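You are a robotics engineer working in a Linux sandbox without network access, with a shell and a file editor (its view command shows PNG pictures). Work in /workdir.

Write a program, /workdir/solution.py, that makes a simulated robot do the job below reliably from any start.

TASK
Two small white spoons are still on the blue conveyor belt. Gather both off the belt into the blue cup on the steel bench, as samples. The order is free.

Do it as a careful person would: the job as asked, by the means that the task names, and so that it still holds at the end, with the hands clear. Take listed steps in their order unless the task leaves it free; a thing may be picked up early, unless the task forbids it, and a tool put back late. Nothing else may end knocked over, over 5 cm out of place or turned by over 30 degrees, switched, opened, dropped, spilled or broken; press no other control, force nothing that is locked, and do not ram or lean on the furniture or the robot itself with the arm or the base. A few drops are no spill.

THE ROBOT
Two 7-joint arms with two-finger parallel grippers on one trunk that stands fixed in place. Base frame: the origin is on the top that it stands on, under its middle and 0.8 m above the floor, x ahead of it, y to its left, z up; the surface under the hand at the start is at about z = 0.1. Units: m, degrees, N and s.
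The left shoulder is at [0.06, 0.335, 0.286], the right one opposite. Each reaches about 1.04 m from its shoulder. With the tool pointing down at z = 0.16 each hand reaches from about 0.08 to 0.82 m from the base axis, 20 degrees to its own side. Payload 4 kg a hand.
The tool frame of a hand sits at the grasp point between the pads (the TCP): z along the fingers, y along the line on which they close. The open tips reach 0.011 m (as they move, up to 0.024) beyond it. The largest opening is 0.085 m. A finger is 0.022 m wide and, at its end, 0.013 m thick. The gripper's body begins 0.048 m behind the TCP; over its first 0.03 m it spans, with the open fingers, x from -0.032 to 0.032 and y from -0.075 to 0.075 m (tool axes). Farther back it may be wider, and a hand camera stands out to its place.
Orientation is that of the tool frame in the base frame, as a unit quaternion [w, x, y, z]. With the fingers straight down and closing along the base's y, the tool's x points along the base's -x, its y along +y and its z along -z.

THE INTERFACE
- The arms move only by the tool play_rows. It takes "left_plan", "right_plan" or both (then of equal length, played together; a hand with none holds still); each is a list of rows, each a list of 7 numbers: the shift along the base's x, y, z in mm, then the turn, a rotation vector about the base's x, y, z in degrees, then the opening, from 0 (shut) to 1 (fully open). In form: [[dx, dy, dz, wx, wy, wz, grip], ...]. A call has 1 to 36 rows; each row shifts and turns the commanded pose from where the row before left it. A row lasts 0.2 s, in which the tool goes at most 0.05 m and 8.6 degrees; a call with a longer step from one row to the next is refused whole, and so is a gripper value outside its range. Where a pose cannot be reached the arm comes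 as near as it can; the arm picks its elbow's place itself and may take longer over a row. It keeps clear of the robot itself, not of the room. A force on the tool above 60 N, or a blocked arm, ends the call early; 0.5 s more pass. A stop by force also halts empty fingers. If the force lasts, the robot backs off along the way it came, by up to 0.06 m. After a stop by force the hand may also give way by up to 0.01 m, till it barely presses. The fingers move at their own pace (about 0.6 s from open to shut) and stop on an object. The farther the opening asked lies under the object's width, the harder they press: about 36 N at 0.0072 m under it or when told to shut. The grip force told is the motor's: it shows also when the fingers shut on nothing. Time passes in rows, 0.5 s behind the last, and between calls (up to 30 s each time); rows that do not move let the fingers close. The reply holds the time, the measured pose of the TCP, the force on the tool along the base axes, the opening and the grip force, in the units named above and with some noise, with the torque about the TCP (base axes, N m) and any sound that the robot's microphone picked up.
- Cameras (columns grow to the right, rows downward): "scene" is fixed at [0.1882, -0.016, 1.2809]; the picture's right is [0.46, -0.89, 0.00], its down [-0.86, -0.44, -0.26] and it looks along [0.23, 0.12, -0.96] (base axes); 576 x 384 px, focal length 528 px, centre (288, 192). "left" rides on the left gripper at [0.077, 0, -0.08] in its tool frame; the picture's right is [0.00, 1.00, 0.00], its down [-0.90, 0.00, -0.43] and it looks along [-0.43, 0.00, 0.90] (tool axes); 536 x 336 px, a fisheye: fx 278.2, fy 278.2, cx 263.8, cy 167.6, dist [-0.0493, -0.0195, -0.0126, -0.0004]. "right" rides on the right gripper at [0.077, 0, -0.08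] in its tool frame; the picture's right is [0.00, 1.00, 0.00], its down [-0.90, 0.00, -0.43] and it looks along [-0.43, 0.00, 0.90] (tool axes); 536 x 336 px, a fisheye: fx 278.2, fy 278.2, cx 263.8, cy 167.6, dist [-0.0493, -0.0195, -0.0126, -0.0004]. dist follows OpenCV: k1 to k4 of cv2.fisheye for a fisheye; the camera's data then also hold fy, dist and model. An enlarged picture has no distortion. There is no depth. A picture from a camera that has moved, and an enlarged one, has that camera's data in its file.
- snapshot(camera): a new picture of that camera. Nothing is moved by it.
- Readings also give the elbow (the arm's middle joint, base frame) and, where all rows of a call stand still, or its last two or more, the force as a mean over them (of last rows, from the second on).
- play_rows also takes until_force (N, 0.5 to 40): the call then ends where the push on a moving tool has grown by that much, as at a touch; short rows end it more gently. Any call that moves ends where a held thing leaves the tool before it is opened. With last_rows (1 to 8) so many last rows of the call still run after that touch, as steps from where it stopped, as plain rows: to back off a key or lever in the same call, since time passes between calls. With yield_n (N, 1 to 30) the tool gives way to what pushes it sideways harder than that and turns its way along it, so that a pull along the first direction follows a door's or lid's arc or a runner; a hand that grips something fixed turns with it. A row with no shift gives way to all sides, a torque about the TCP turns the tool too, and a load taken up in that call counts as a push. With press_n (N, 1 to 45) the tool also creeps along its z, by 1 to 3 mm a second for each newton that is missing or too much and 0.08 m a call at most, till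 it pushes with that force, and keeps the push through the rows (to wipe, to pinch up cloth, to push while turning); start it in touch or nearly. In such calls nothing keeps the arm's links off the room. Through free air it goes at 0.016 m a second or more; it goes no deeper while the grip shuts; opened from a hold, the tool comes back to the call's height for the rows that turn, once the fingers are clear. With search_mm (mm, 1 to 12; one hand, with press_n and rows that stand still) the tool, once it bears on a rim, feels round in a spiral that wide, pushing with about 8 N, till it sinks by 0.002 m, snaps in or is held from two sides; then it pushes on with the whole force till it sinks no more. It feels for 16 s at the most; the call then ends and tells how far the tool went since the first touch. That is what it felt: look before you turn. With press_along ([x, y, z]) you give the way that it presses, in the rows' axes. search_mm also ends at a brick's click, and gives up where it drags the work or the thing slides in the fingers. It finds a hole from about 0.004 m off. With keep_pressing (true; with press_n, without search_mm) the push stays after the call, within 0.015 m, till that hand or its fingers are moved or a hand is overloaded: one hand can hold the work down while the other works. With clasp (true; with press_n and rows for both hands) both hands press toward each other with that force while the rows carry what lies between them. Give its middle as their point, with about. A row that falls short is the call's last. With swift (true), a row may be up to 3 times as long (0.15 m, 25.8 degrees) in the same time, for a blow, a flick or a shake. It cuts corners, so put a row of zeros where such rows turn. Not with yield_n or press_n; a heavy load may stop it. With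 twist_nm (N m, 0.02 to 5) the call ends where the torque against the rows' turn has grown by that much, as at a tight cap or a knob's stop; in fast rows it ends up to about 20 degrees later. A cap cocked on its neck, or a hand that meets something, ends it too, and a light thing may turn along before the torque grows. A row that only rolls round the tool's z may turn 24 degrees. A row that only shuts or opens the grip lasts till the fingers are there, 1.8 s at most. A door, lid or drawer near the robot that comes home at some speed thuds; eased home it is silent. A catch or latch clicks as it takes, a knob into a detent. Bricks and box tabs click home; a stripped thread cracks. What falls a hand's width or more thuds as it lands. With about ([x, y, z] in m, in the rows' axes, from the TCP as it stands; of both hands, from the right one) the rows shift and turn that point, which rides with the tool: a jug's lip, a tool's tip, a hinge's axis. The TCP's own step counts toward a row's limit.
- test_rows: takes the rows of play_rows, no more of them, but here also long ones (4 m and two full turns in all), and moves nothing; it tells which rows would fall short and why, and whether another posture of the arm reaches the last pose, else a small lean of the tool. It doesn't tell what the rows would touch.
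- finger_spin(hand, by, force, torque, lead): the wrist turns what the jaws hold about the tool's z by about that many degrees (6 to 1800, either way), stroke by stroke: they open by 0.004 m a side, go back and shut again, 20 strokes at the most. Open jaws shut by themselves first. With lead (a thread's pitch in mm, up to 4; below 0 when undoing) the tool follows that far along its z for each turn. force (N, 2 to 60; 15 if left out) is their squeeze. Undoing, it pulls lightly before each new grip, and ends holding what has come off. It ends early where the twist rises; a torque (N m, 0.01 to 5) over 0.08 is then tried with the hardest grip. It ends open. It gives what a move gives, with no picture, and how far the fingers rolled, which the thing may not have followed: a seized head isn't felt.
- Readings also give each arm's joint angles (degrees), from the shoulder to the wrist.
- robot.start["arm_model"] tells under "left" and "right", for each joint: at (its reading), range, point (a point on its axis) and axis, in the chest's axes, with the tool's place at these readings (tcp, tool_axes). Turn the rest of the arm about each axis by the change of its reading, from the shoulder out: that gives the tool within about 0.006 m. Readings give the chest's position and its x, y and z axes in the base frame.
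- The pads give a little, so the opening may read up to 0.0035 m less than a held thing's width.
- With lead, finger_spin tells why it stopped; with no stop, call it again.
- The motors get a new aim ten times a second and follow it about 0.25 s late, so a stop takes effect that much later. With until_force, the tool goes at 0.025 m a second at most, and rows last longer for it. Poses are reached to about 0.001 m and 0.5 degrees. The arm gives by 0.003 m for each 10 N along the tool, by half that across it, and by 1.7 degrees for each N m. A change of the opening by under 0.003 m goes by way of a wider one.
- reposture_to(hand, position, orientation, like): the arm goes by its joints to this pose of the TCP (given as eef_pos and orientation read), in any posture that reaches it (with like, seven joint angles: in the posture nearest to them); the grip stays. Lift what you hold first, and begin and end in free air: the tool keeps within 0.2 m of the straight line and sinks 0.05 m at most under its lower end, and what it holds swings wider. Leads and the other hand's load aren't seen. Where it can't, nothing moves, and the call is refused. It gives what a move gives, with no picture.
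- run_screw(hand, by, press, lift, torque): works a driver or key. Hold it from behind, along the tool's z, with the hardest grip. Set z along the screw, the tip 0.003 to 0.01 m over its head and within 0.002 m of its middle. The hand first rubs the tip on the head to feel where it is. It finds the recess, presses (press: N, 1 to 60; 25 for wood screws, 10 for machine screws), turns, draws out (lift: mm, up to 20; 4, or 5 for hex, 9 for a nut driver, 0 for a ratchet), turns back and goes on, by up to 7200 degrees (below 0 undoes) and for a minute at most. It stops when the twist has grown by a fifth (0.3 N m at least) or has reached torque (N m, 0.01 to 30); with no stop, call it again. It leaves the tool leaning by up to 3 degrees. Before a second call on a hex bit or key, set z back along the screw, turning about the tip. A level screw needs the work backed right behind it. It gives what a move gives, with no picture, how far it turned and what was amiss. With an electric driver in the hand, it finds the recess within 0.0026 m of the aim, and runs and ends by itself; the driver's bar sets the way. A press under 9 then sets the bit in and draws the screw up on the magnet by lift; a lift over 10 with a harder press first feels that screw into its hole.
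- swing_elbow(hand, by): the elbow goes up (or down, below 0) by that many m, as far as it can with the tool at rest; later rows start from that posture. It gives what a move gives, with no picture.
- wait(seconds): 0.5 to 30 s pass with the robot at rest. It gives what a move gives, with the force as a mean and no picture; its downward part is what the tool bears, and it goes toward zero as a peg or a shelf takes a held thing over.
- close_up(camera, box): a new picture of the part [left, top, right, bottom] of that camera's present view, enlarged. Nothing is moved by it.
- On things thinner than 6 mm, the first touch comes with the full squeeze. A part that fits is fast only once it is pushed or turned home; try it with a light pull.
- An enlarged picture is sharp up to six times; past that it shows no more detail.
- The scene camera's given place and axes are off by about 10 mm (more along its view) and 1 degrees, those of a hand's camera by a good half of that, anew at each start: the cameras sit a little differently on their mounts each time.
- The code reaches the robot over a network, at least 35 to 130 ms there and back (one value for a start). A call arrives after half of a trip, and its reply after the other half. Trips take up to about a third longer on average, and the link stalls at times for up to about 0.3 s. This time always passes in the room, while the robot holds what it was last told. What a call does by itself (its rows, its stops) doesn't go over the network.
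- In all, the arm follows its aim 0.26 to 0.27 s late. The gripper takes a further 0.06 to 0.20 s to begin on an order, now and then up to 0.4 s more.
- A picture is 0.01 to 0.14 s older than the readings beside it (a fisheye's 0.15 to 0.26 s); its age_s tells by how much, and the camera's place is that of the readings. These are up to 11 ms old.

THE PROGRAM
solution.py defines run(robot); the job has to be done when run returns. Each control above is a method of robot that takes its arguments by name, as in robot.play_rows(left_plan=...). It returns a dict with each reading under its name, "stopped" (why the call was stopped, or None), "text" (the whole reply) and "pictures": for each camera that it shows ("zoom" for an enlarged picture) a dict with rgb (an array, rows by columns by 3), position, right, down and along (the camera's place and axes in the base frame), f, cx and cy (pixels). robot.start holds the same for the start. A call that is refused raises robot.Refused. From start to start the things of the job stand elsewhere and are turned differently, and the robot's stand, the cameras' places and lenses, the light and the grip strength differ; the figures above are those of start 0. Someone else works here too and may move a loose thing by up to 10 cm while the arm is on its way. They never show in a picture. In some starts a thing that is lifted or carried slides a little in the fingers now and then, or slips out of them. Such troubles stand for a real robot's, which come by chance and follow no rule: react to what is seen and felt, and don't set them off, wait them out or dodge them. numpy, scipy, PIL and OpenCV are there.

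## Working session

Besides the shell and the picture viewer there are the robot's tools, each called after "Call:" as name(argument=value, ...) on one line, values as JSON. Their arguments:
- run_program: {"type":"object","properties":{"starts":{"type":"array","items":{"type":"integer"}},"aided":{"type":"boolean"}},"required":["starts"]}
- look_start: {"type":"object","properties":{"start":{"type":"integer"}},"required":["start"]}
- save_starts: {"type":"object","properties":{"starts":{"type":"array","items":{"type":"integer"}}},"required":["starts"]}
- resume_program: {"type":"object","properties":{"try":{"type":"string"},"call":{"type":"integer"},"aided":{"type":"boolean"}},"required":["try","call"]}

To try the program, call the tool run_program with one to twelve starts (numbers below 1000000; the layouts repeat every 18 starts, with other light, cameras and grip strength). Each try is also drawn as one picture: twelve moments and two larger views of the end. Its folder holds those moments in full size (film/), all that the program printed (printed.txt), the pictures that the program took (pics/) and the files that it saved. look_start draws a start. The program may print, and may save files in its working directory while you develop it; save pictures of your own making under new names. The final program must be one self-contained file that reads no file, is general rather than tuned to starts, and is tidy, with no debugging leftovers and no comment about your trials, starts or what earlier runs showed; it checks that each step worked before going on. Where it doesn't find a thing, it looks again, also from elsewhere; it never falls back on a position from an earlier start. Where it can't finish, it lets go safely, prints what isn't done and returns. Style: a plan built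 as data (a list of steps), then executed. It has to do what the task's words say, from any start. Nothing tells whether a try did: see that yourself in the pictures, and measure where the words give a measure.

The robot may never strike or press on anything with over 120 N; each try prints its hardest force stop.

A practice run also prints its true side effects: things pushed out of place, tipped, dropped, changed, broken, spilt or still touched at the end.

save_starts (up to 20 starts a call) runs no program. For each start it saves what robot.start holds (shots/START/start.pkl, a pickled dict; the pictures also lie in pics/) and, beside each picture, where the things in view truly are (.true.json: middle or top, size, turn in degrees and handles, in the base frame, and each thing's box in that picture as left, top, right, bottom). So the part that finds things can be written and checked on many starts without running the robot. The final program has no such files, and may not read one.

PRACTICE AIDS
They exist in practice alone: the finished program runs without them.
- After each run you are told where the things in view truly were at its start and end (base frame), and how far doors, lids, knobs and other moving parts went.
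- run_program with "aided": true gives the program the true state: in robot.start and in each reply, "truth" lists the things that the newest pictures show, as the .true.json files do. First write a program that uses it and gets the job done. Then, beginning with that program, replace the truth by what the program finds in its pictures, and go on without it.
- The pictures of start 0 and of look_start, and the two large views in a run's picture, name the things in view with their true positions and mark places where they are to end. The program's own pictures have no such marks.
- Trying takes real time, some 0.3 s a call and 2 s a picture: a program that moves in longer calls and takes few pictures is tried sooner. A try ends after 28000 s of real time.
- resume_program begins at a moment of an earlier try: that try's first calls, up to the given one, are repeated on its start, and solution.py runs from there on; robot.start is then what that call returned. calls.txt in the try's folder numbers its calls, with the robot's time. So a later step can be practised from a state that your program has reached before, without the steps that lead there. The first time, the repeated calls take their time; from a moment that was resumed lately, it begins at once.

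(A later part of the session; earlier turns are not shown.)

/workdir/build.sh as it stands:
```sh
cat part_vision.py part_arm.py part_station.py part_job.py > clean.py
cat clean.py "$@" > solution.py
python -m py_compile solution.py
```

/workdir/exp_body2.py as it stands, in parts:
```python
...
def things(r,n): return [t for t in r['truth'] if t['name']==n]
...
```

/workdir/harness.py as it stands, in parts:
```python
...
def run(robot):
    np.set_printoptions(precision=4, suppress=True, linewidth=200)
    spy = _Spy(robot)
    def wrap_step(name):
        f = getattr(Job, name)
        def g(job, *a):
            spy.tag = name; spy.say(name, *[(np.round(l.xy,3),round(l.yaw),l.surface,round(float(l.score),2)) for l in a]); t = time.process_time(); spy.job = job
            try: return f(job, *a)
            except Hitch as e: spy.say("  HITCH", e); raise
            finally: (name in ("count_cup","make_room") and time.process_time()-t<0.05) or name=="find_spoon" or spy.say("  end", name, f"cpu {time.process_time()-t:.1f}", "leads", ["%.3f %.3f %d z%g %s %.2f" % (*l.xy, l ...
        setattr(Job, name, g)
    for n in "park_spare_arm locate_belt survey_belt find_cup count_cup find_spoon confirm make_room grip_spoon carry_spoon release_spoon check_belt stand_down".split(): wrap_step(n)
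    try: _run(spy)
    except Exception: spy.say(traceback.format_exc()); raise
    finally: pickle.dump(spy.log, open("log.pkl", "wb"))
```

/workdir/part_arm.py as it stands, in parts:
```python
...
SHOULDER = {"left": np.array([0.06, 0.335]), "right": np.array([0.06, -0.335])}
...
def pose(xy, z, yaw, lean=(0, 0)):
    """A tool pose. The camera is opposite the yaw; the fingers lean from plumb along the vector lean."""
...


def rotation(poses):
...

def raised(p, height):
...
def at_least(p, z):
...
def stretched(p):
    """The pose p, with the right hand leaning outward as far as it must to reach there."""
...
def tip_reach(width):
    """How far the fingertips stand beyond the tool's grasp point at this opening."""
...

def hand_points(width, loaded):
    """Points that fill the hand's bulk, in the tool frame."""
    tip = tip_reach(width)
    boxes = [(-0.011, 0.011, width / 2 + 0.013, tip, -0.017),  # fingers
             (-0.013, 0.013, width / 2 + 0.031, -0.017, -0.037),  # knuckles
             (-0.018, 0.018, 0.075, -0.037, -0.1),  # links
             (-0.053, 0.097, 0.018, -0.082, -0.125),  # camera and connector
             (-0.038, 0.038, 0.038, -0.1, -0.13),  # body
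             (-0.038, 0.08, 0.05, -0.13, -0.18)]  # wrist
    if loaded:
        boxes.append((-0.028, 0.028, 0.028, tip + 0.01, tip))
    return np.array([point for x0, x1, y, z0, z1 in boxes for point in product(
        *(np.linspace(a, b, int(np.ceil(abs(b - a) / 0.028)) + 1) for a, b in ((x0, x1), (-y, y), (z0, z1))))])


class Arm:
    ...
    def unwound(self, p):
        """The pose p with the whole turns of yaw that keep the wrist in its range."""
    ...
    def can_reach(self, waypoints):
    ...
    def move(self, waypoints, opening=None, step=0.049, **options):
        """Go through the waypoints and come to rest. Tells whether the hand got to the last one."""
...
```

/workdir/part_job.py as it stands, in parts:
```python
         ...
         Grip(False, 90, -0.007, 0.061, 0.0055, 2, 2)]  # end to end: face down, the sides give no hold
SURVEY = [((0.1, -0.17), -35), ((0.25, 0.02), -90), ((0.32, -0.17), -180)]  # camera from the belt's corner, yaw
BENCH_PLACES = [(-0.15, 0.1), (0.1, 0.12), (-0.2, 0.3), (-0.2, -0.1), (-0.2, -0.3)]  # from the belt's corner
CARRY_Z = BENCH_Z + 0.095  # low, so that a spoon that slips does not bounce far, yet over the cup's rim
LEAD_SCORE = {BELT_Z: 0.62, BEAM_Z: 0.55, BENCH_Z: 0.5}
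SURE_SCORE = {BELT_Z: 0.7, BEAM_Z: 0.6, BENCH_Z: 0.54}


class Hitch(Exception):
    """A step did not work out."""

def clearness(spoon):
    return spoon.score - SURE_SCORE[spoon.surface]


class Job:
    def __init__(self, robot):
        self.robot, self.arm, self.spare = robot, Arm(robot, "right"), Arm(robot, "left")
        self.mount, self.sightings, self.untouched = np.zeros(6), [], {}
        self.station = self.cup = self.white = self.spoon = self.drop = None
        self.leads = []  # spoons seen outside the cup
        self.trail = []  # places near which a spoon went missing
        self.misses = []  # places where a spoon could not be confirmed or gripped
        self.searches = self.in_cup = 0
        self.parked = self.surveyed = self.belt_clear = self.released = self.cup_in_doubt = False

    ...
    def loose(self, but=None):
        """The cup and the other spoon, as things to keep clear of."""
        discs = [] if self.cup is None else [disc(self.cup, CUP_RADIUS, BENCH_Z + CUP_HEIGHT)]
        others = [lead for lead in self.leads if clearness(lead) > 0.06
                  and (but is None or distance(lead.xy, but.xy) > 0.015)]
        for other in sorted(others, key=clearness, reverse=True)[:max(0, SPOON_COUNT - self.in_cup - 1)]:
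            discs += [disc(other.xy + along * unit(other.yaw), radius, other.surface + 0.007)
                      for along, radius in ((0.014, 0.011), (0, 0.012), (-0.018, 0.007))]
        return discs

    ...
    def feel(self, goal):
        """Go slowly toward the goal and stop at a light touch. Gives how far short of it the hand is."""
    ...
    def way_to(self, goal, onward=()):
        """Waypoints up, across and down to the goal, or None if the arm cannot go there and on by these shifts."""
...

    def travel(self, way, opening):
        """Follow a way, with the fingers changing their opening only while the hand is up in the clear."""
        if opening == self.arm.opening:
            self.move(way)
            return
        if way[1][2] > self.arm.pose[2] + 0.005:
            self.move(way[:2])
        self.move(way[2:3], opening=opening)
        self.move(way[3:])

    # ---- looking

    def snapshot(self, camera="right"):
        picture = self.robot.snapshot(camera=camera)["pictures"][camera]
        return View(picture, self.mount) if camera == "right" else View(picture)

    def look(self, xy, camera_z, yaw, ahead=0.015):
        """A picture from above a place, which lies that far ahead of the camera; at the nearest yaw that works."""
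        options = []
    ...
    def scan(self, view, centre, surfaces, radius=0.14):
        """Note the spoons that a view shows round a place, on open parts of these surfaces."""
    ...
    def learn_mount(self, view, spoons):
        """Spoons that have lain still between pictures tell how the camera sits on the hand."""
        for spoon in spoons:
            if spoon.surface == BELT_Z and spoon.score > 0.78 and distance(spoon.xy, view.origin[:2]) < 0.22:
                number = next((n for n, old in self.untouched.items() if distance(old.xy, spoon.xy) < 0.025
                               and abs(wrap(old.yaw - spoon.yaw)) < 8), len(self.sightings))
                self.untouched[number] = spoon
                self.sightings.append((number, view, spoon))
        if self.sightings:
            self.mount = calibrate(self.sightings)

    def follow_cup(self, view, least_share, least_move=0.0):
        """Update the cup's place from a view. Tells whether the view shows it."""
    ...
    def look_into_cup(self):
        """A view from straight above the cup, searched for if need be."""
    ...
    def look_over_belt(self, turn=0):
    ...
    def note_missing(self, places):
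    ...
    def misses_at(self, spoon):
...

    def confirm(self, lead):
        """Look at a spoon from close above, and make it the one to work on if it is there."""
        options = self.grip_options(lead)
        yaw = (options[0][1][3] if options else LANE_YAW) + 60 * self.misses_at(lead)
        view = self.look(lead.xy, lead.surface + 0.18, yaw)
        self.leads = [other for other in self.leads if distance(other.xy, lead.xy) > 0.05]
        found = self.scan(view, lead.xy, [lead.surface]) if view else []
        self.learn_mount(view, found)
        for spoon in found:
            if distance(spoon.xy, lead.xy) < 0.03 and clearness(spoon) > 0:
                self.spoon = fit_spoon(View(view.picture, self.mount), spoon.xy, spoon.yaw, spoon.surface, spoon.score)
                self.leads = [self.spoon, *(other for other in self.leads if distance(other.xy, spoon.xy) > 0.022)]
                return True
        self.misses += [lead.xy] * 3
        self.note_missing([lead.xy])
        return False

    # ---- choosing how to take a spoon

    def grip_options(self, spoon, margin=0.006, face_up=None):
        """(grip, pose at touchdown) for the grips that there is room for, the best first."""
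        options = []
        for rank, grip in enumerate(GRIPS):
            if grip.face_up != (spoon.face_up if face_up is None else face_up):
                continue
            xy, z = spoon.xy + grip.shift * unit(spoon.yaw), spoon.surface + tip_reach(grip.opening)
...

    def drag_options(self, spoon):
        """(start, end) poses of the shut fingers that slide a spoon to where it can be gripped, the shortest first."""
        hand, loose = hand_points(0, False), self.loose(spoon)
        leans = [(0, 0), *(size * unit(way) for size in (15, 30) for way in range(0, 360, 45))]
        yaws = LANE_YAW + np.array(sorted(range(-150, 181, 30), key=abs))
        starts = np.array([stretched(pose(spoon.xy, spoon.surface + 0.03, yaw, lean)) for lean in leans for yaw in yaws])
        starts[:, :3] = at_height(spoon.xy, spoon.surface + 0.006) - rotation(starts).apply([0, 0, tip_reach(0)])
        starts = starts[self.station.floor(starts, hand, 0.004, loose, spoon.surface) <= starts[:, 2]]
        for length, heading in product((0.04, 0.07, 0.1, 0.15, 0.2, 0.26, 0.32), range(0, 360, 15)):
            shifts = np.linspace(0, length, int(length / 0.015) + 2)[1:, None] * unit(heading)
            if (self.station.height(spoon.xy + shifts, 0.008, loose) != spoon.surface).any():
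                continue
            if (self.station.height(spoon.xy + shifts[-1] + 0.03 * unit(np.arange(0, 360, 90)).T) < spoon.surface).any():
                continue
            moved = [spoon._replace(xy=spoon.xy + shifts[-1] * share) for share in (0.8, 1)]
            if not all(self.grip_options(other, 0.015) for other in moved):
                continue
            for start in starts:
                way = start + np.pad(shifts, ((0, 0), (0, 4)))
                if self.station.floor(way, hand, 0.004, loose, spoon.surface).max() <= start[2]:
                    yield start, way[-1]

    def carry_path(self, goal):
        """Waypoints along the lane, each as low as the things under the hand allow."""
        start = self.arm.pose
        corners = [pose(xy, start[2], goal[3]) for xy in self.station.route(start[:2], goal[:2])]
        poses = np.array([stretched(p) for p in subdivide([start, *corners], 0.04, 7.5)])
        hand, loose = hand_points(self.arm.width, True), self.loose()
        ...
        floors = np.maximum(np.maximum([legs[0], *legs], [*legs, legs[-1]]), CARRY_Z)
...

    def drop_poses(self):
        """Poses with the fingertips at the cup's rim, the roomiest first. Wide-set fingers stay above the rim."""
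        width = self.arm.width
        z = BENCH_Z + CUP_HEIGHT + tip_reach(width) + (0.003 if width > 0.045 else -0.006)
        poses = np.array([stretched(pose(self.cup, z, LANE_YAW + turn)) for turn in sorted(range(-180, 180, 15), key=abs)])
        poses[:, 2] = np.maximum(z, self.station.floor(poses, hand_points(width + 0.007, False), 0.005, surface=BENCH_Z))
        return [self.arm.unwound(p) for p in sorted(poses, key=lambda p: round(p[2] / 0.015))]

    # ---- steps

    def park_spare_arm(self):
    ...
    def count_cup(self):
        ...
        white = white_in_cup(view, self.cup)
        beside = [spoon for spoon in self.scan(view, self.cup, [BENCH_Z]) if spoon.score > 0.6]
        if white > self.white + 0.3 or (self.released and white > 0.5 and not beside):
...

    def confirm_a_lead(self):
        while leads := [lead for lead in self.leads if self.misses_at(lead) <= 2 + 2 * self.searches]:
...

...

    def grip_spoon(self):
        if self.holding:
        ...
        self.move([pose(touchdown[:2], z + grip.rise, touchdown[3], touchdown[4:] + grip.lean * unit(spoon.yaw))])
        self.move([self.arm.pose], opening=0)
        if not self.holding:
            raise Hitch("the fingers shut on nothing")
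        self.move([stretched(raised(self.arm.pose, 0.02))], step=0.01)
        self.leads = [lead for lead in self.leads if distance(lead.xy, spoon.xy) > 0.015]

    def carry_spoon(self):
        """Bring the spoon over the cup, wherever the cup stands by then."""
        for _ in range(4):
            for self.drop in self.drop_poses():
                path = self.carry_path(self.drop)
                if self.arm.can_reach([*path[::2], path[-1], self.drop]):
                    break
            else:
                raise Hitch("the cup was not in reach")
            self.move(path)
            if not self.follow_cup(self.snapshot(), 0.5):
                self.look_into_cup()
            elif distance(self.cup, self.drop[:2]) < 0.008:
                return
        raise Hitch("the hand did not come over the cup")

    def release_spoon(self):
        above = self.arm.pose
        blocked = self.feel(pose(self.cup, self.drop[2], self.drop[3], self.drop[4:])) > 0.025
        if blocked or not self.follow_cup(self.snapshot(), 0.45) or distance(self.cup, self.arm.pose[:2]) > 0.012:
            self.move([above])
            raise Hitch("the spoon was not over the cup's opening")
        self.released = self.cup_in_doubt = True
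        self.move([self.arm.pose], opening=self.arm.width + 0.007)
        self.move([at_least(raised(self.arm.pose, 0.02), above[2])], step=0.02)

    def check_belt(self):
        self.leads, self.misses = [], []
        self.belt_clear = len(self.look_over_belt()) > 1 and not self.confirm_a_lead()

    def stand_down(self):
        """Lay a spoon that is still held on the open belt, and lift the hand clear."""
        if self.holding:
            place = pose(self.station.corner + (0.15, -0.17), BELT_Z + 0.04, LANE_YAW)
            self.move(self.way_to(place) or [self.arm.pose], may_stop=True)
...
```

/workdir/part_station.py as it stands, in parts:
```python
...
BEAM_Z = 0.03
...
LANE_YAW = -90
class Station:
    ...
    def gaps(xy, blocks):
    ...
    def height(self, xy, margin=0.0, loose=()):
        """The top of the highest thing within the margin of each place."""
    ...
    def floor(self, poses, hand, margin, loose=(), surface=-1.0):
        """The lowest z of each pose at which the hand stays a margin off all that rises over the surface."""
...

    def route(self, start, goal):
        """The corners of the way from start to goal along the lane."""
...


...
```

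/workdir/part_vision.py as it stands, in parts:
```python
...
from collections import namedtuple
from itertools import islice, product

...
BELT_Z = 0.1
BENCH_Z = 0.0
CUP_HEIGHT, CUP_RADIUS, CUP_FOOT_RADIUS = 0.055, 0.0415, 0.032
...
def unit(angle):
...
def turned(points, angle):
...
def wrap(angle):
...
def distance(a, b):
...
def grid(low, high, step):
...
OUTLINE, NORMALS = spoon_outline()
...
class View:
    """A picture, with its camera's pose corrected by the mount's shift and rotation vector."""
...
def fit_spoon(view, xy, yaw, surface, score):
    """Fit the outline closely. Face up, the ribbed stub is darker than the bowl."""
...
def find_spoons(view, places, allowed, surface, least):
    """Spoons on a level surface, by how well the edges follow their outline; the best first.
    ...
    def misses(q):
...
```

View /workdir/m.png

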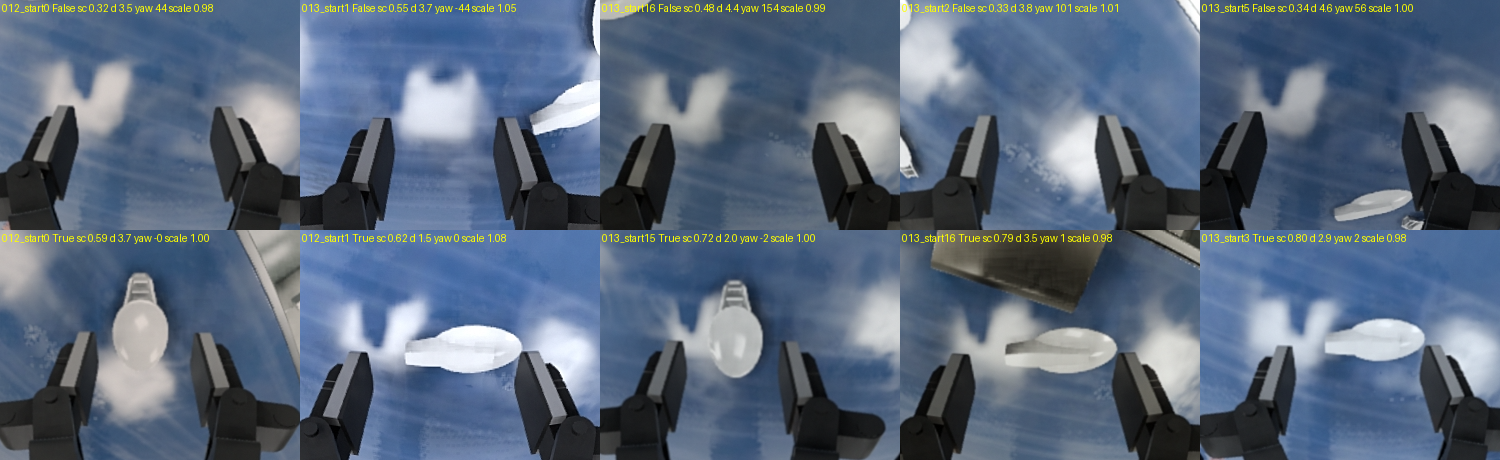

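```bash
cd /workdir && python - <<'E'
s=open('part_job.py').read()
def rep(a,b,cnt=1):
    global s
    assert s.count(a)==cnt,(a,s.count(a))
    s=s.replace(a,b)
def between(a,b,new):
    global s
    i=s.index(a); j=s.index(b,i); s=s[:i]+new+s[j:]

rep('''SURVEY = [''','''# With an opening, the fingers straddle the spoon and one pushes it; with none, their tips press on it and drag it.
Slide = namedtuple("Slide", "opening start shift")
SURVEY = [''')
rep('''SURE_SCORE = {BELT_Z: 0.7, BEAM_Z: 0.6, BENCH_Z: 0.54}
''','''SURE_SCORE = {BELT_Z: 0.76, BEAM_Z: 0.68, BENCH_Z: 0.64}
''')
rep('''def clearness(spoon):
    return spoon.score - SURE_SCORE[spoon.surface]
''','''def clearness(spoon):
    """Above zero, one picture is proof enough of this spoon."""
    return spoon.score - SURE_SCORE[spoon.surface]


def alike(spoon, other, apart):
    return distance(spoon.xy, other.xy) < apart and abs(wrap(spoon.yaw - other.yaw)) < 10
''')
rep('''        others = [lead for lead in self.leads if clearness(lead) > 0.06
                  and (but is None or distance(lead.xy, but.xy) > 0.015)]
''','''        others = [lead for lead in self.leads if clearness(lead) > 0 and (not but or distance(lead.xy, but.xy) > 0.015)]
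''')
rep("self.station = self.cup = self.white = self.spoon = self.drop = None","self.station = self.cup = self.white = self.spoon = self.overhang = self.drop = None")
between('''    def travel(self, way, opening):''','''    # ---- looking''','''    def travel(self, way, opening):
        """Follow a way. The fingers move only up in the clear, and the hand feels its way down between things."""
        tight = self.station.floor(way[3], hand_points(opening, False), 0.015, self.loose(), way[3][2] - 0.03)[0]
        if opening == self.arm.opening and tight < way[3][2]:
            self.move(way)
            return
        if way[1][2] > self.arm.pose[2] + 0.005:
            self.move(way[:2])
        self.move(way[2:3], opening=opening)
        self.move(way[3:], **({"step": 0.005, "until_force": 5} if tight > way[3][2] else {}))

''')
rep('''                number = next((n for n, old in self.untouched.items() if distance(old.xy, spoon.xy) < 0.025
                               and abs(wrap(old.yaw - spoon.yaw)) < 8), len(self.sightings))
''','''                number = next((n for n, old in self.untouched.items() if alike(old, spoon, 0.025)), len(self.sightings))
''')
between('''    def confirm(self, lead):''','''    # ---- choosing''','''    def confirm(self, lead):
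        """Look at a spoon from close above, and make it the one to work on if it is there."""
        options = self.grip_options(lead)
        yaw = (options[0][1][3] if options else LANE_YAW) + 50 * self.misses_at(lead)
        view = self.look(lead.xy, lead.surface + 0.18, yaw, ahead=0.03 if lead.surface == BELT_Z else 0.05)
        self.leads = [other for other in self.leads if distance(other.xy, lead.xy) > 0.05]
        found = self.scan(view, lead.xy, [lead.surface]) if view else []
        self.learn_mount(view, found)
        for spoon in found:
            if alike(spoon, lead, 0.008) or (clearness(spoon) > 0 and distance(spoon.xy, lead.xy) < 0.035):
                self.spoon = fit_spoon(View(view.picture, self.mount), spoon.xy, spoon.yaw, spoon.surface, spoon.score)
                self.leads = [self.spoon, *(other for other in self.leads if distance(other.xy, spoon.xy) > 0.022)]
                return True
        self.misses += [lead.xy] * 3
        if clearness(lead) > 0:
            self.note_missing([lead.xy])
        return False

''')
between('''    def drag_options(self, spoon):''','''    def carry_path''','''    def slide_options(self, spoon):
        """Slides that bring a spoon nearer to a place where every grip fits, the best first."""
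        loose, level = self.loose(spoon), BELT_Z if spoon.surface == BELT_Z else BENCH_Z
        targets = self.station.open_places(spoon.xy, level, loose)
        lengths = np.arange(0.015, 0.3, 0.015)
        runs = {}  # by heading: how far the spoon is from an open place after each length that it is free to go
        for heading in range(0, 360, 15):
            track = spoon.xy + lengths[:, None] * unit(heading)
            under = self.station.height(track[:, None] + 0.011 * unit(np.arange(0, 360, 45)).T, 0, loose)
            free = np.cumprod(((level <= under) & (under <= spoon.surface)).all(1)) > 0
            runs[heading] = distance(track[free, None], targets).min(1, initial=1)
        to_go = distance(spoon.xy, targets).min(initial=1)
        options = []

        def consider(opening, yaw, lean, headings, most, penalty):
            hand = hand_points(opening, False)
            start = set_down(spoon.xy, spoon.surface + (0 if opening else 0.006), yaw, lean, opening)
            if opening and abs(start[4:] @ unit(yaw + 90)) > 3:
                return
            if self.station.floor(start, hand, 0.004, loose, spoon.surface)[0] > start[2]:
                return
            for heading in headings:
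                left = runs[heading % 360][:most]
                if len(left) > 1 and left.min() < max(0.008, to_go - 0.01):
                    shifts = lengths[:len(left), None] * np.pad(unit(heading), (0, 4))
                    free = np.cumprod(self.station.floor(start + shifts, hand, 0.004, loose, spoon.surface) <= start[2])
                    costs = np.where((free > 0) & (left < max(0.008, to_go - 0.01)), left + 0.1 * lengths[:len(left)], 9)
                    best = 1 + costs[1:].argmin()
                    if costs[best] < 9:
                        extra = 0.001 * distance(lean, 0) + 0.00005 * abs(wrap(yaw - LANE_YAW))
                        options.append((costs[best] + extra + penalty, Slide(opening, start, shifts[best])))

        for yaw, tilt in product(range(0, 360, 15), (0, -15, 15, -30, 30)):
            span = 2 * np.abs(turned(OUTLINE, spoon.yaw) @ unit(yaw + 90)).max()
            consider(span + 0.014, yaw, tilt * unit(yaw), (yaw - 90, yaw + 90), len(lengths), 0)
        leans = [(0, 0), *(size * unit(way) for size in (15, 30) for way in range(0, 360, 45))]
        for yaw, lean in product(range(0, 360, 30), leans):
            consider(0, yaw, lean, range(0, 360, 30), 3, -0.3 if self.misses_at(spoon) % 2 else 0.04)
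        return [slide for _, slide in sorted(options, key=lambda option: option[0])]

''')
between('''    def drop_poses(self):''','''    # ---- steps''','''    def drop_poses(self):
        """Poses with the spoon in the cup's mouth, the roomiest first. Wide-set fingers stay above the rim."""
        width = self.arm.width
        z = BENCH_Z + CUP_HEIGHT + tip_reach(width) + (0.004 if width > 0.03 else -0.008)
        poses = np.array([stretched(pose(self.cup - turned(self.overhang, yaw), z, yaw))
                          for yaw in LANE_YAW + np.array(sorted(range(-180, 180, 15), key=abs))])
        poses[:, 2] = np.maximum(z, self.station.floor(poses, hand_points(width + 0.007, False), 0.005, surface=BENCH_Z))
        return [self.arm.unwound(p) for p in sorted(poses, key=lambda p: round(p[2] / 0.015))]

''')
rep("beside = [spoon for spoon in self.scan(view, self.cup, [BENCH_Z]) if spoon.score > 0.6]","beside = [spoon for spoon in self.scan(view, self.cup, [BENCH_Z]) if clearness(spoon) > 0]")
between('''    def confirm_a_lead(self):''','''    def grip_spoon(self):''','''    def confirm_a_lead(self, least=0.0):
        """Check the leads that are at least this clear, till one proves to be a spoon."""
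        for _ in range(8):
            leads = [lead for lead in self.leads
                     if clearness(lead) > least and self.misses_at(lead) <= 2 + 2 * self.searches]
            if leads and self.confirm(min(leads, key=lambda lead: (self.misses_at(lead) // 2,
                                                                   not self.grip_options(lead, 0.015), -lead.score))):
                return True
        return False

    def find_spoon(self):
        """Go to a spoon already seen; else search where one went missing, then the belt, then the faint leads."""
        if self.holding or self.confirm_a_lead():
            return
        turn = (0, 60, -60, 120)[self.searches % 4]
        for place in self.trail:
            if view := self.look(place, 0.31, LANE_YAW + turn, ahead=0.06):
                self.scan(view, place, [BELT_Z, BEAM_Z, BENCH_Z], 0.15)
            if self.confirm_a_lead(-0.04):
                return
        self.look_over_belt(turn / 2)
        if not (self.confirm_a_lead() or self.confirm_a_lead(-0.1) or self.confirm_a_lead(-1)):
            self.searches += 1
            raise Hitch("no spoon was found outside the cup")

    def slide_spoon(self):
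        spoon = self.spoon
        slides = self.slide_options(spoon)
        self.misses.append(spoon.xy)
        for slide in slides[:60]:
            down = raised(np.zeros(6), -0.015)
            if way := self.way_to(slide.start - down, [down, down + slide.shift, slide.shift]):
                break
        else:
            raise Hitch("the spoon lies where the fingers cannot get at it")
        self.travel(way, slide.opening)
        self.untouched = {}
        if not 0.003 < self.feel(raised(way[-1], -0.025)) < (0.0145 if slide.opening else 0.02):
            raise Hitch("the fingertips did not land where the spoon lies")
        start = self.arm.pose
        if slide.opening:
            self.move([raised(start, 0.001)])
            self.move([raised(start, 0.001) + slide.shift], may_stop=True, step=0.005, until_force=8)
        else:
            self.move([start + slide.shift], may_stop=True, step=0.005, press_n=4)
        moved = spoon._replace(xy=spoon.xy + 0.85 * (self.arm.pose - start)[:2])
        self.move([raised(self.arm.pose, 0.015)], step=0.01)
        self.leads = [moved if lead is spoon else lead for lead in self.leads]
        self.note_missing([moved.xy, spoon.xy])
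        if not self.confirm(moved):
            raise Hitch("the spoon did not slide along with the fingers")

    def make_room(self):
        """Slide the spoon toward the open for as long as no grip fits where it lies."""
        for _ in range(4):
            if self.holding or self.grip_options(self.spoon):
                return
            self.slide_spoon()
        raise Hitch("there is no room yet to grip the spoon")

    def lies_between_fingers(self, spoon):
        places = grid(spoon.xy - 0.04, spoon.xy + 0.04, 0.001)
        found = find_spoons(self.snapshot(), places, distance(places, spoon.xy) < 0.006, spoon.surface, 0.4)
        return any(alike(other, spoon, 0.007) for other in found)

''')
rep('''        self.move([self.arm.pose], opening=0)
        if not self.holding:
''','''        self.move([self.arm.pose], opening=0)
        self.overhang = turned(spoon.xy - touchdown[:2], -touchdown[3])
        if not self.holding:
''')
between('''    def carry_spoon(self):''','''    def check_belt''','''    def carry_spoon(self):
        """Bring the spoon over the cup, wherever the cup stands by then."""
        for _ in range(4):
            for self.drop in self.drop_poses():
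                path = self.carry_path(self.drop)
                if self.arm.can_reach([*path[::2], path[-1], self.drop]):
                    break
            else:
                raise Hitch("the cup was not in reach")
            self.move(path)
            if self.cup_stays(0.5):
                return
        raise Hitch("the hand did not come over the cup")

    def cup_stays(self, least_share):
        """See whether the cup is still under the hand, and aim the drop at where it shows."""
        before = self.cup
        if not self.follow_cup(self.snapshot(), least_share):
            self.move([at_least(self.arm.pose, CARRY_Z)])
            self.look_into_cup()
            return False
        self.drop[:2] += self.cup - before
        return distance(self.cup, before) < 0.008

    def release_spoon(self):
        above = self.arm.pose
        if self.feel(self.drop) > 0.025 or not self.cup_stays(0.45):
            self.move([at_least(self.arm.pose, above[2])])
            raise Hitch("the spoon was not over the cup's opening")
        self.released = self.cup_in_doubt = True
        self.move([self.arm.pose], opening=self.arm.width + 0.007)
        self.move([at_least(raised(self.arm.pose, 0.02), above[2])], step=0.02)

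''')
rep("self.belt_clear = len(self.look_over_belt()) > 1 and not self.confirm_a_lead()","self.belt_clear = len(self.look_over_belt()) > 1 and not self.confirm_a_lead(-0.1)")
open('part_job.py','w').write(s)

s=open('part_arm.py').read()
rep('''def hand_points(width, loaded):''','''def set_down(xy, z, yaw, lean, width):
    """The pose at which the low part of the fingertips is round this place."""
    p = stretched(pose(xy, z + tip_reach(width), yaw, lean))
    tips = rotation(p).apply(list(product((-0.011, 0.011), (-width / 2 - 0.013, width / 2 + 0.013), [tip_reach(width)])))
    low = tips[:, 2].min()
    return pose(xy - np.average(tips[:, :2], 0, np.exp((low - tips[:, 2]) / 0.008)), z - low, yaw, p[4:])


def hand_points(width, loaded):''')
open('part_arm.py','w').write(s)

s=open('part_station.py').read()
rep('''    def route(self, start, goal):''','''    def open_places(self, around, level, loose):
        """Places on the belt or the bench, within easy reach, that have room for a grip at any yaw."""
        places = grid(around - 0.35, around + 0.35, 0.01).reshape(-1, 2)
        blocks = np.array([block for block in (*self.blocks, *loose) if block[4] > level + 0.002])
        roomy = (self.gaps(places, blocks) > np.where(blocks[:, 4] - level < 0.035, 0.06, 0.09)).all(1)
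        backed = (self.height(places[:, None] + 0.05 * unit(np.arange(0, 360, 90)).T) == level).all(1)
        return places[roomy & backed & (distance(places, SHOULDER["right"]) < 0.7) & (distance(places, 0) > 0.12)]

    def route(self, start, goal):''')
open('part_station.py','w').write(s)
s=open('part_vision.py').read()
rep("from itertools import islice, product","from itertools import product")
open('part_vision.py','w').write(s)
s=open('harness.py').read()
rep("make_room grip_spoon","slide_spoon grip_spoon")
open('harness.py','w').write(s)
E
sh build.sh harness.py; cat t12.py | head -40
```

```text
from clean import *; import pickle,time
np.set_printoptions(precision=3,suppress=True,linewidth=200)
class R: start=pickle.load(open('shots/0/start.pkl','rb'))
j=Job(R); print(j.arm.pose, len(hand_points(0.04,True)))
j.station=Station(Belt(0.287,0.106,-0.241))
for cup in ((0.409,0.185),(0.1,0.2),(0.09,0.05)):
  j.cup=np.array(cup); j.arm.reply=dict(R.start,right_width=0.0375); j.arm.pose=pose((0.53,0.01),0.146,-68)
  t=time.time(); d=j.drop_poses()[0]; p=np.array(j.carry_path(d)); p[:,:2]-=j.station.corner; print(d,time.time()-t); print(p[:,:3].T); print(p[:,3:].T.round())
for xy,z in (((0.09,-0.02),0.1),((0.08,-0.06),0.1),((0.15,0.1),0),((0.23,0.08),0),((0.28,0.08),0.03),((-0.05,0.04),0),((0.5,-0.06),0.1),((0.03,0.08),0)):
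  for yaw in (0,45,90):
    s=Spoon(j.station.corner+xy,yaw,z,False,0.9,1); t=time.time(); g=j.grip_options(s)
    d=None if g else next(j.drag_options(s),None)
    print(xy,yaw,len(g),d and (d[0][3:],(d[1]-d[0])[:2]),round(time.time()-t,2))
```

```bash
cd /workdir && ls && wc -l part_*.py harness.py && cat build.sh && cat part_vision.py
```

```text
__pycache__
aided1.py
build.sh
clean.py
exp3.py
exp_body.py
exp_body2.py
exp_geo.py
exp_head.py
harness.py
m.png
m2.png
m_left0.png
m_left1.png
m_right0.png
m_right1.png
m_scene0.png
m_scene1.png
m_scene2.png
mont.py
mounts.pkl
part_arm.py
part_job.py
part_station.py
part_vision.py
pics
rep.py
runs
shots
solution.py
start0
t1.py
t10.py
t11.py
t12.py
t13.py
t14.py
t2.py
t3.py
t4.py
t5.py
t6.py
t7.py
t8.py
t9.py
tab.py
tags.py
tr.sh
v2.py
vis.py
xlib.py
  141 part_arm.py
  520 part_job.py
   79 part_station.py
  250 part_vision.py
   35 harness.py
 1025 total
cat part_vision.py part_arm.py part_station.py part_job.py > clean.py
cat clean.py "$@" > solution.py
python -m py_compile solution.py
"""Gather the two white spoons from the conveyor belt into the blue cup.

The right hand does the work. Lengths are in metres and angles in degrees, in the base frame.
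"""
from collections import namedtuple
from itertools import product

import cv2
import numpy as np
from scipy.optimize import least_squares
from scipy.spatial.transform import Rotation

SPOON_COUNT = 2
BELT_Z = 0.1
BENCH_Z = 0.0
CUP_HEIGHT, CUP_RADIUS, CUP_FOOT_RADIUS = 0.055, 0.0415, 0.032
OUTLINE_HEIGHT = {True: 0.007, False: 0.002}  # of a spoon over what it lies on, by "face up"

Spoon = namedtuple("Spoon", "xy yaw surface face_up score scale")  # yaw: from the stub to the bowl
Belt = namedtuple("Belt", "near left right")


# ---------------------------------------------------------------- geometry

def unit(angle):
    return np.array([np.cos(np.radians(angle)), np.sin(np.radians(angle))])


def bearing(vector):
    return np.degrees(np.arctan2(vector[1], vector[0]))


def turned(points, angle):
    c, s = unit(angle)
    return np.asarray(points) @ np.array([[c, s], [-s, c]])


def wrap(angle):
    return (angle + 180) % 360 - 180


def distance(a, b):
    return np.linalg.norm(np.subtract(a, b), axis=-1)


def grid(low, high, step):
    return np.stack(np.meshgrid(*(np.arange(a, b, step) for a, b in zip(low, high)), indexing="ij"), -1)


def at_height(xy, z):
    xy = np.asarray(xy, float)
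    return np.concatenate([xy, np.full((*xy.shape[:-1], 1), z)], -1)


def spoon_outline():
    """Points and outward normals round a spoon whose bowl points along +x."""
    a = np.radians(np.linspace(-146, 146, 60))
    bowl = np.column_stack([5 + 21 * np.cos(a), 13 * np.sin(a)])
    side = np.linspace([-14.5, 7], [-25, 4.7], 8)
    end = np.linspace([-26, 3], [-26, -3], 5)
    points = np.vstack([bowl, side, end, side[::-1] * [1, -1]]) / 1000
    along = np.roll(points, -1, 0) - np.roll(points, 1, 0)
    return points, turned(along, -90) / np.linalg.norm(along, axis=1)[:, None]


OUTLINE, NORMALS = spoon_outline()


# ---------------------------------------------------------------- seeing

class View:
    """A picture, with its camera's pose corrected by the mount's shift and rotation vector."""

    def __init__(self, picture, mount=np.zeros(6)):
        self.picture, self.mount = picture, mount
        self.rgb = np.asarray(picture["rgb"], np.float32)
        self.axes = np.column_stack([picture[name] for name in ("right", "down", "along")])

    @property
    def origin(self):
        return self.picture["position"] + self.axes @ self.mount[:3]

    def project(self, points):
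        lens = self.picture
        local = (points - self.origin) @ self.axes @ Rotation.from_rotvec(self.mount[3:]).as_matrix()
        off_axis = np.hypot(local[..., 0], local[..., 1]) + 1e-12
        angle = np.arctan2(off_axis, local[..., 2])
        if lens.get("model") == "fisheye":
            radius = angle * np.polyval([*lens["dist"][::-1], 1], angle ** 2)
        else:
            radius = np.tan(angle)
        stretch = np.where(angle < 1.05, radius, 99) / off_axis
        return local[..., :2] * stretch[..., None] * [lens["f"], lens.get("fy", lens["f"])] + [lens["cx"], lens["cy"]]

    def sample(self, xy, z):
        """The colours at a 2-D array of places on the level z, and which of them are in the picture."""
        pixels = self.project(at_height(xy, z)).astype(np.float32) - 0.5
        seen = ((pixels >= 0) & (pixels <= np.array(self.rgb.shape[1::-1]) - 1)).all(-1)
        return cv2.remap(self.rgb, pixels, None, cv2.INTER_LINEAR, borderMode=cv2.BORDER_REPLICATE), seen


def blueness(rgb):
    return (rgb[..., 2] - rgb[..., 0]) / (rgb[..., 2] + rgb[..., 0] + 30)


def peaks(scores, places, least, spacing, most=4):
    """Indices of the best scores that lie apart from each other."""
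    scores = scores.copy()
    for _ in range(most):
        index = np.unravel_index(scores.argmax(), scores.shape)
        if scores[index] < least:
            return
        yield index
        scores[distance(places, places[index]) < spacing] = -1


def edge_offsets(slopes, offsets):
    """Where the edge lies on each profile across an outline, and how far to trust it."""
    slopes = slopes * np.exp(-(offsets / offsets[-1]) ** 2 / 2)
    weights = slopes ** 4 + 1e-20
    strength = slopes.max(1)
    return weights @ offsets / weights.sum(1), np.minimum(1, strength / (np.median(strength) + 1e-6))


def fit_spoon(view, xy, yaw, surface, score):
    """Fit the outline closely. Face up, the ribbed stub is darker than the bowl."""
    scale, face_up = 1.0, True
    for reach in (0.004, 0.003, 0.002):
        z = surface + OUTLINE_HEIGHT[face_up]
        points, normals = turned(OUTLINE, yaw), turned(NORMALS, yaw)
        offsets = np.linspace(-reach, reach, 33)
        rgb, seen = view.sample(xy + scale * points[:, None] + offsets[:, None] * normals[:, None], z)
        miss, trust = edge_offsets(np.abs(np.gradient(cv2.blur(rgb[..., 0], (3, 1)), axis=1)), offsets)
        effect = np.column_stack([normals, (turned(points, 90) * normals).sum(1), (points * normals).sum(1)])
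        change = least_squares(lambda q: trust * seen.all(1) * (effect @ q - miss) / 0.0005,
                               np.zeros(4), loss="soft_l1").x
        xy, yaw, scale = xy + change[:2], yaw + np.degrees(change[2]), np.clip(scale + change[3], 0.8, 1.2)
        stub, bowl = (view.sample(xy + scale * turned(grid(low, high, 0.0005), yaw), z)[0][..., 0]
                      for low, high in (((-0.0235, -0.003), (-0.016, 0.003)), ((-0.008, -0.007), (0.018, 0.007))))
        if reach > 0.002:
            face_up = bool(np.percentile(stub, 25) < 0.87 * np.median(bowl))
    return Spoon(xy, yaw, surface, face_up, score, scale)


def find_spoons(view, places, allowed, surface, least):
    """Spoons on a level surface, by how well the edges follow their outline; the best first.

    Edges count by their strength against those near by, as white on steel has little contrast.
    """
    step, half, yaws = distance(places[0, 0], places[0, 1]), 29, np.arange(0, 360, 10)
    rgb, seen = view.sample(places, surface + 0.004)
    grey = cv2.GaussianBlur(rgb[..., :2].mean(-1), (0, 0), 0.8)
    slope = (cv2.Sobel(grey, -1, 0, 1) + 1j * cv2.Sobel(grey, -1, 1, 0)) / 8
    usual = 0.3 + 0.5 * cv2.GaussianBlur(np.abs(slope), (0, 0), 6)
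    edges = slope ** 2 / (np.abs(slope) ** 2 + usual ** 2) * seen
    scores = []
    for yaw in yaws:
        wanted = (turned(NORMALS, yaw) @ [1, 1j]) ** 2
        wanted -= wanted.mean()
        kernel = np.zeros((2 * half + 1, 2 * half + 1), complex)
        cells = np.round(turned(OUTLINE, yaw) / step).astype(int) + half
        np.add.at(kernel, tuple(cells.T), wanted / np.sum(np.abs(wanted) ** 2))
        scores.append(sum(cv2.filter2D(part(edges).astype(np.float32), -1, part(kernel), borderType=cv2.BORDER_CONSTANT)
                          for part in (np.real, np.imag)))
    best, turn = np.max(scores, 0) * allowed, np.argmax(scores, 0)
    return [fit_spoon(view, places[i], yaws[turn[i]], surface, best[i]) for i in peaks(best, places, least, 0.022)]


def fit_cup(view, xy):
    """Fit the rim where the wall does not show beyond it. Gives its middle and the share of it that fits."""
    normals = unit(np.arange(0, 360, 4)).T
    shrink = 1 - CUP_HEIGHT / (view.origin[2] - BENCH_Z)
    for reach in (0.02, 0.01, 0.005):
        foot = (view.origin[:2] - xy) * (1 - shrink)
        outer = normals[normals @ foot + CUP_FOOT_RADIUS * shrink < CUP_RADIUS]
        offsets = np.linspace(-reach, reach, 41)
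        rgb, seen = view.sample(xy + (CUP_RADIUS + offsets[:, None]) * outer[:, None], BENCH_Z + CUP_HEIGHT)
        blue = cv2.blur(blueness(rgb), (3, 1))
        miss, trust = edge_offsets(np.maximum(0, -np.gradient(blue, axis=1)), offsets)
        trust = trust * seen.all(1) * (blue.max(1) - blue[:, -1] > 0.15)
        fit = least_squares(lambda q: np.append(trust * (outer @ q[:2] + q[2] - miss), 3 * q[2]) / 0.001,
                            np.zeros(3), loss="cauchy")
        xy = xy + fit.x[:2]
    return xy, np.mean((trust > 0) & (np.abs(outer @ fit.x[:2] + fit.x[2] - miss) < 0.002))


def find_cups(view, low, high, least=0.35):
    """Vivid blue discs of the cup's size, as (middle, share of the rim that fits); the best first."""
    step = 0.003
    places = grid(low, high, step)
    rgb, seen = view.sample(places, BENCH_Z + CUP_HEIGHT)
    blue = (np.clip((blueness(rgb) - 0.15) / 0.25, 0, 1) * seen).astype(np.float32)
    radius = distance(grid((-0.063, -0.063), (0.064, 0.064), step), 0)
    disc, ring = radius < CUP_RADIUS - 0.003, np.abs(radius - CUP_RADIUS - 0.014) < 0.007
    scores = cv2.filter2D(blue, -1, disc / disc.sum() - ring / ring.sum(), borderType=cv2.BORDER_CONSTANT)
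    return [fit_cup(view, places[i]) for i in peaks(scores, places, least, 0.06)]


def white_in_cup(view, xy):
    """How many spoons' worth of white shows in the cup, seen from above."""
    step = 0.001
    places = grid(xy - CUP_RADIUS, xy + CUP_RADIUS, step)
    rgb, seen = view.sample(places, BENCH_Z + 0.01)
    inside = seen & (distance(places, xy) < CUP_RADIUS - 0.002)
    return np.sum(inside & (blueness(rgb) < 0.15)) * step ** 2 / cv2.contourArea(OUTLINE.astype(np.float32))


def longest_run(flags):
    edges = np.flatnonzero(np.diff(np.concatenate([[0], flags, [0]]))).reshape(-1, 2)
    return max(edges, key=lambda run: run[1] - run[0], default=(0, 0))


def find_belt(views):
    """The wide blue band that runs away from the robot, or None."""
    step = 0.002
    places = grid((0.1, -1.0), (0.9, 0.8), step)
    blue, seen = np.zeros((2, *places.shape[:2]))
    for view in views:
        rgb, shown = view.sample(places, BELT_Z)
        shown &= rgb.max(-1) > 70
        blue += shown & (blueness(rgb) > 0.1)
        seen += shown
    ahead = places[:, 0, 0] > 0.5
    first, last = longest_run(blue[ahead].sum(0) > 0.4 * seen[ahead].sum(0) + 10)
    if not 0.2 < (last - first) * step < 0.5:
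        return None
    near = longest_run(blue[:, first:last].sum(1) > 0.35 * seen[:, first:last].sum(1))[0]
    return Belt(places[near, 0, 0], places[0, last - 1, 1] + step / 2, places[0, first, 1] - step / 2)


def calibrate(sightings):
    """The hand camera's mount error that best explains (spoon number, view, spoon) sightings on the belt."""
    ends = np.array([[-0.026, 0], [0.026, 0]])
    firsts = list({number: (number, spoon) for number, _, spoon in reversed(sightings)}.values())
    slots = {number: 6 + 3 * i for i, (number, _) in enumerate(firsts)}
    marks = []
    for number, view, spoon in sightings:
        z = spoon.surface + OUTLINE_HEIGHT[spoon.face_up]
        pixels = view.project(at_height(spoon.xy + spoon.scale * turned(ends, spoon.yaw), z))
        marks.append((slots[number], View(view.picture), z, pixels))

    def misses(q):
        out = [q[:6] / [0.004, 0.004, 0.008, 0.01, 0.01, 0.01]]
        for i, view, z, pixels in marks:
            view.mount = q[:6]
            out.append((view.project(at_height(q[i:i + 2] + turned(ends, np.degrees(q[i + 2])), z)) - pixels).ravel())
        return np.concatenate(out)

    guess = np.concatenate([np.zeros(6), *([*spoon.xy, np.radians(spoon.yaw)] for _, spoon in firsts)])
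    return least_squares(misses, guess, loss="soft_l1", x_scale=0.005).x[:6]
```

```bash
cd /workdir && cat part_arm.py
```

```text
# ---------------------------------------------------------------- moving

SHOULDER = {"left": np.array([0.06, 0.335]), "right": np.array([0.06, -0.335])}
FULL_OPENING = 0.085
CAMERA_OFFSET, CAMERA_HEIGHT = 0.077, 0.08
WRIST_LIMIT = 165
POINTING_DOWN = Rotation.from_euler("y", 180, degrees=True)


def pose(xy, z, yaw, lean=(0, 0)):
    """A tool pose. The camera is opposite the yaw; the fingers lean from plumb along the vector lean."""
    return np.array([*xy, z, yaw, *lean], float)


def rotation(poses):
    yaw, lean = poses[..., 3:4], poses[..., 4:]
    return (Rotation.from_rotvec(at_height(turned(lean, -90), 0), degrees=True)
            * Rotation.from_rotvec(yaw * [0, 0, 1], degrees=True) * POINTING_DOWN)


def raised(p, height):
    return p + [0, 0, height, 0, 0, 0]


def at_least(p, z):
    return raised(p, max(0, z - p[2]))


def upright(p):
    return pose(p[:2], p[2], p[3])


def stretched(p):
    """The pose p, with the right hand leaning outward as far as it must to reach there."""
    out = p[:2] - SHOULDER["right"]
    need = (np.linalg.norm(out) - 0.72 + 0.82 * p[2] ** 2) / 0.0055
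    way = unit(bearing(out))
    return pose(p[:2], p[2], p[3], p[4:] + way * max(0, need - p[4:] @ way) * (need > 0))


def subdivide(waypoints, step, turn):
    """Poses along the straight legs between waypoints, at most step and turn apart."""
    poses = [waypoints[0]]
    for goal in waypoints[1:]:
        change = goal - poses[-1]
        count = max(1, np.linalg.norm(change[:3]) / step, np.linalg.norm(change[3:]) / turn)
        poses += list(np.linspace(poses[-1], goal, int(np.ceil(count)) + 1)[1:])
    return np.array(poses)


def tip_reach(width):
    """How far the fingertips stand beyond the tool's grasp point at this opening."""
    return np.interp(width, [0, 0.04, 0.061, 0.068, 0.085], [0.024, 0.0225, 0.0192, 0.017, 0.011])


def set_down(xy, z, yaw, lean, width):
    """The pose at which the low part of the fingertips is round this place."""
    p = stretched(pose(xy, z + tip_reach(width), yaw, lean))
    tips = rotation(p).apply(list(product((-0.011, 0.011), (-width / 2 - 0.013, width / 2 + 0.013), [tip_reach(width)])))
    low = tips[:, 2].min()
    return pose(xy - np.average(tips[:, :2], 0, np.exp((low - tips[:, 2]) / 0.008)), z - low, yaw, p[4:])


def hand_points(width, loaded):
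    """Points that fill the hand's bulk, in the tool frame."""
    tip = tip_reach(width)
    boxes = [(-0.011, 0.011, width / 2 + 0.013, tip, -0.017),  # fingers
             (-0.013, 0.013, width / 2 + 0.031, -0.017, -0.037),  # knuckles
             (-0.018, 0.018, 0.075, -0.037, -0.1),  # links
             (-0.053, 0.097, 0.018, -0.082, -0.125),  # camera and connector
             (-0.038, 0.038, 0.038, -0.1, -0.13),  # body
             (-0.038, 0.08, 0.05, -0.13, -0.18)]  # wrist
    if loaded:
        boxes.append((-0.028, 0.028, 0.028, tip + 0.01, tip))
    return np.array([point for x0, x1, y, z0, z1 in boxes for point in product(
        *(np.linspace(a, b, int(np.ceil(abs(b - a) / 0.028)) + 1) for a, b in ((x0, x1), (-y, y), (z0, z1))))])


class Arm:
    """One hand: its latest readings, and waypoints turned into rows."""

    def __init__(self, robot, side):
        self.robot, self.side, self.reply = robot, side, robot.start
        self.opening = FULL_OPENING
        self.pose = self.measured(0)

    def reading(self, name):
        return self.reply[f"{self.side}_{name}"]

    @property
    def width(self):
        return self.reading("width")

    def measured(self, near_yaw):
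        w, x, y, z = self.reading("orientation")
        actual = Rotation.from_quat([x, y, z, w])
        fingers = actual.apply([0, 0, 1])
        lean = unit(bearing(fingers)) * np.degrees(np.arccos(np.clip(-fingers[2], -1, 1)))
        roll = (rotation(pose((0, 0), 0, near_yaw, lean)).inv() * actual).as_rotvec(degrees=True)[2]
        return np.array([*self.reading("eef_pos"), near_yaw - roll, *lean])

    def azimuth(self, p):
        return bearing(p[:2] - SHOULDER[self.side])

    def wrist_angle(self, p):
        """About what the last joint would read at pose p."""
        return self.reading("joint angles")[6] + p[3] - self.pose[3] - self.azimuth(p) + self.azimuth(self.pose)

    def unwound(self, p):
        """The pose p with the whole turns of yaw that keep the wrist in its range."""
        wrist = self.wrist_angle(p)
        return p + [0, 0, 0, wrap(wrist) - wrist, 0, 0]

    def rows(self, waypoints, step, turn):
        poses = subdivide([self.pose, *waypoints], step, turn)
        turns = (rotation(poses[1:]) * rotation(poses[:-1]).inv()).as_rotvec(degrees=True)
        grips = np.full(len(turns), self.opening / FULL_OPENING)
        return np.column_stack([1000 * np.diff(poses[:, :3], axis=0), turns, grips]).tolist()

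    def can_reach(self, waypoints):
        if abs(self.wrist_angle(waypoints[-1])) > WRIST_LIMIT:
            return False
        reply = self.robot.test_rows(**{f"{self.side}_plan": self.rows(waypoints, 0.15, 40)[:36]})
        return "every row is in reach" in reply["text"]

    def move(self, waypoints, opening=None, step=0.049, **options):
        """Go through the waypoints and come to rest. Tells whether the hand got to the last one."""
        if opening is not None:
            self.opening = min(opening, FULL_OPENING)
        goal = waypoints[-1]
        rows = self.rows([*waypoints, goal, goal], step, 8.2)
        near_yaw = (self.pose[3] + goal[3]) / 2
        for first in range(0, len(rows), 36):
            self.reply = self.robot.play_rows(**{f"{self.side}_plan": rows[first:first + 36]}, **options)
            if self.reply["stopped"]:
                break
        self.pose = self.measured(near_yaw)
        return (not self.reply["stopped"] and distance(self.pose[:3], goal[:3]) < 0.01
                and distance(self.pose[3:], goal[3:]) < 6)
```

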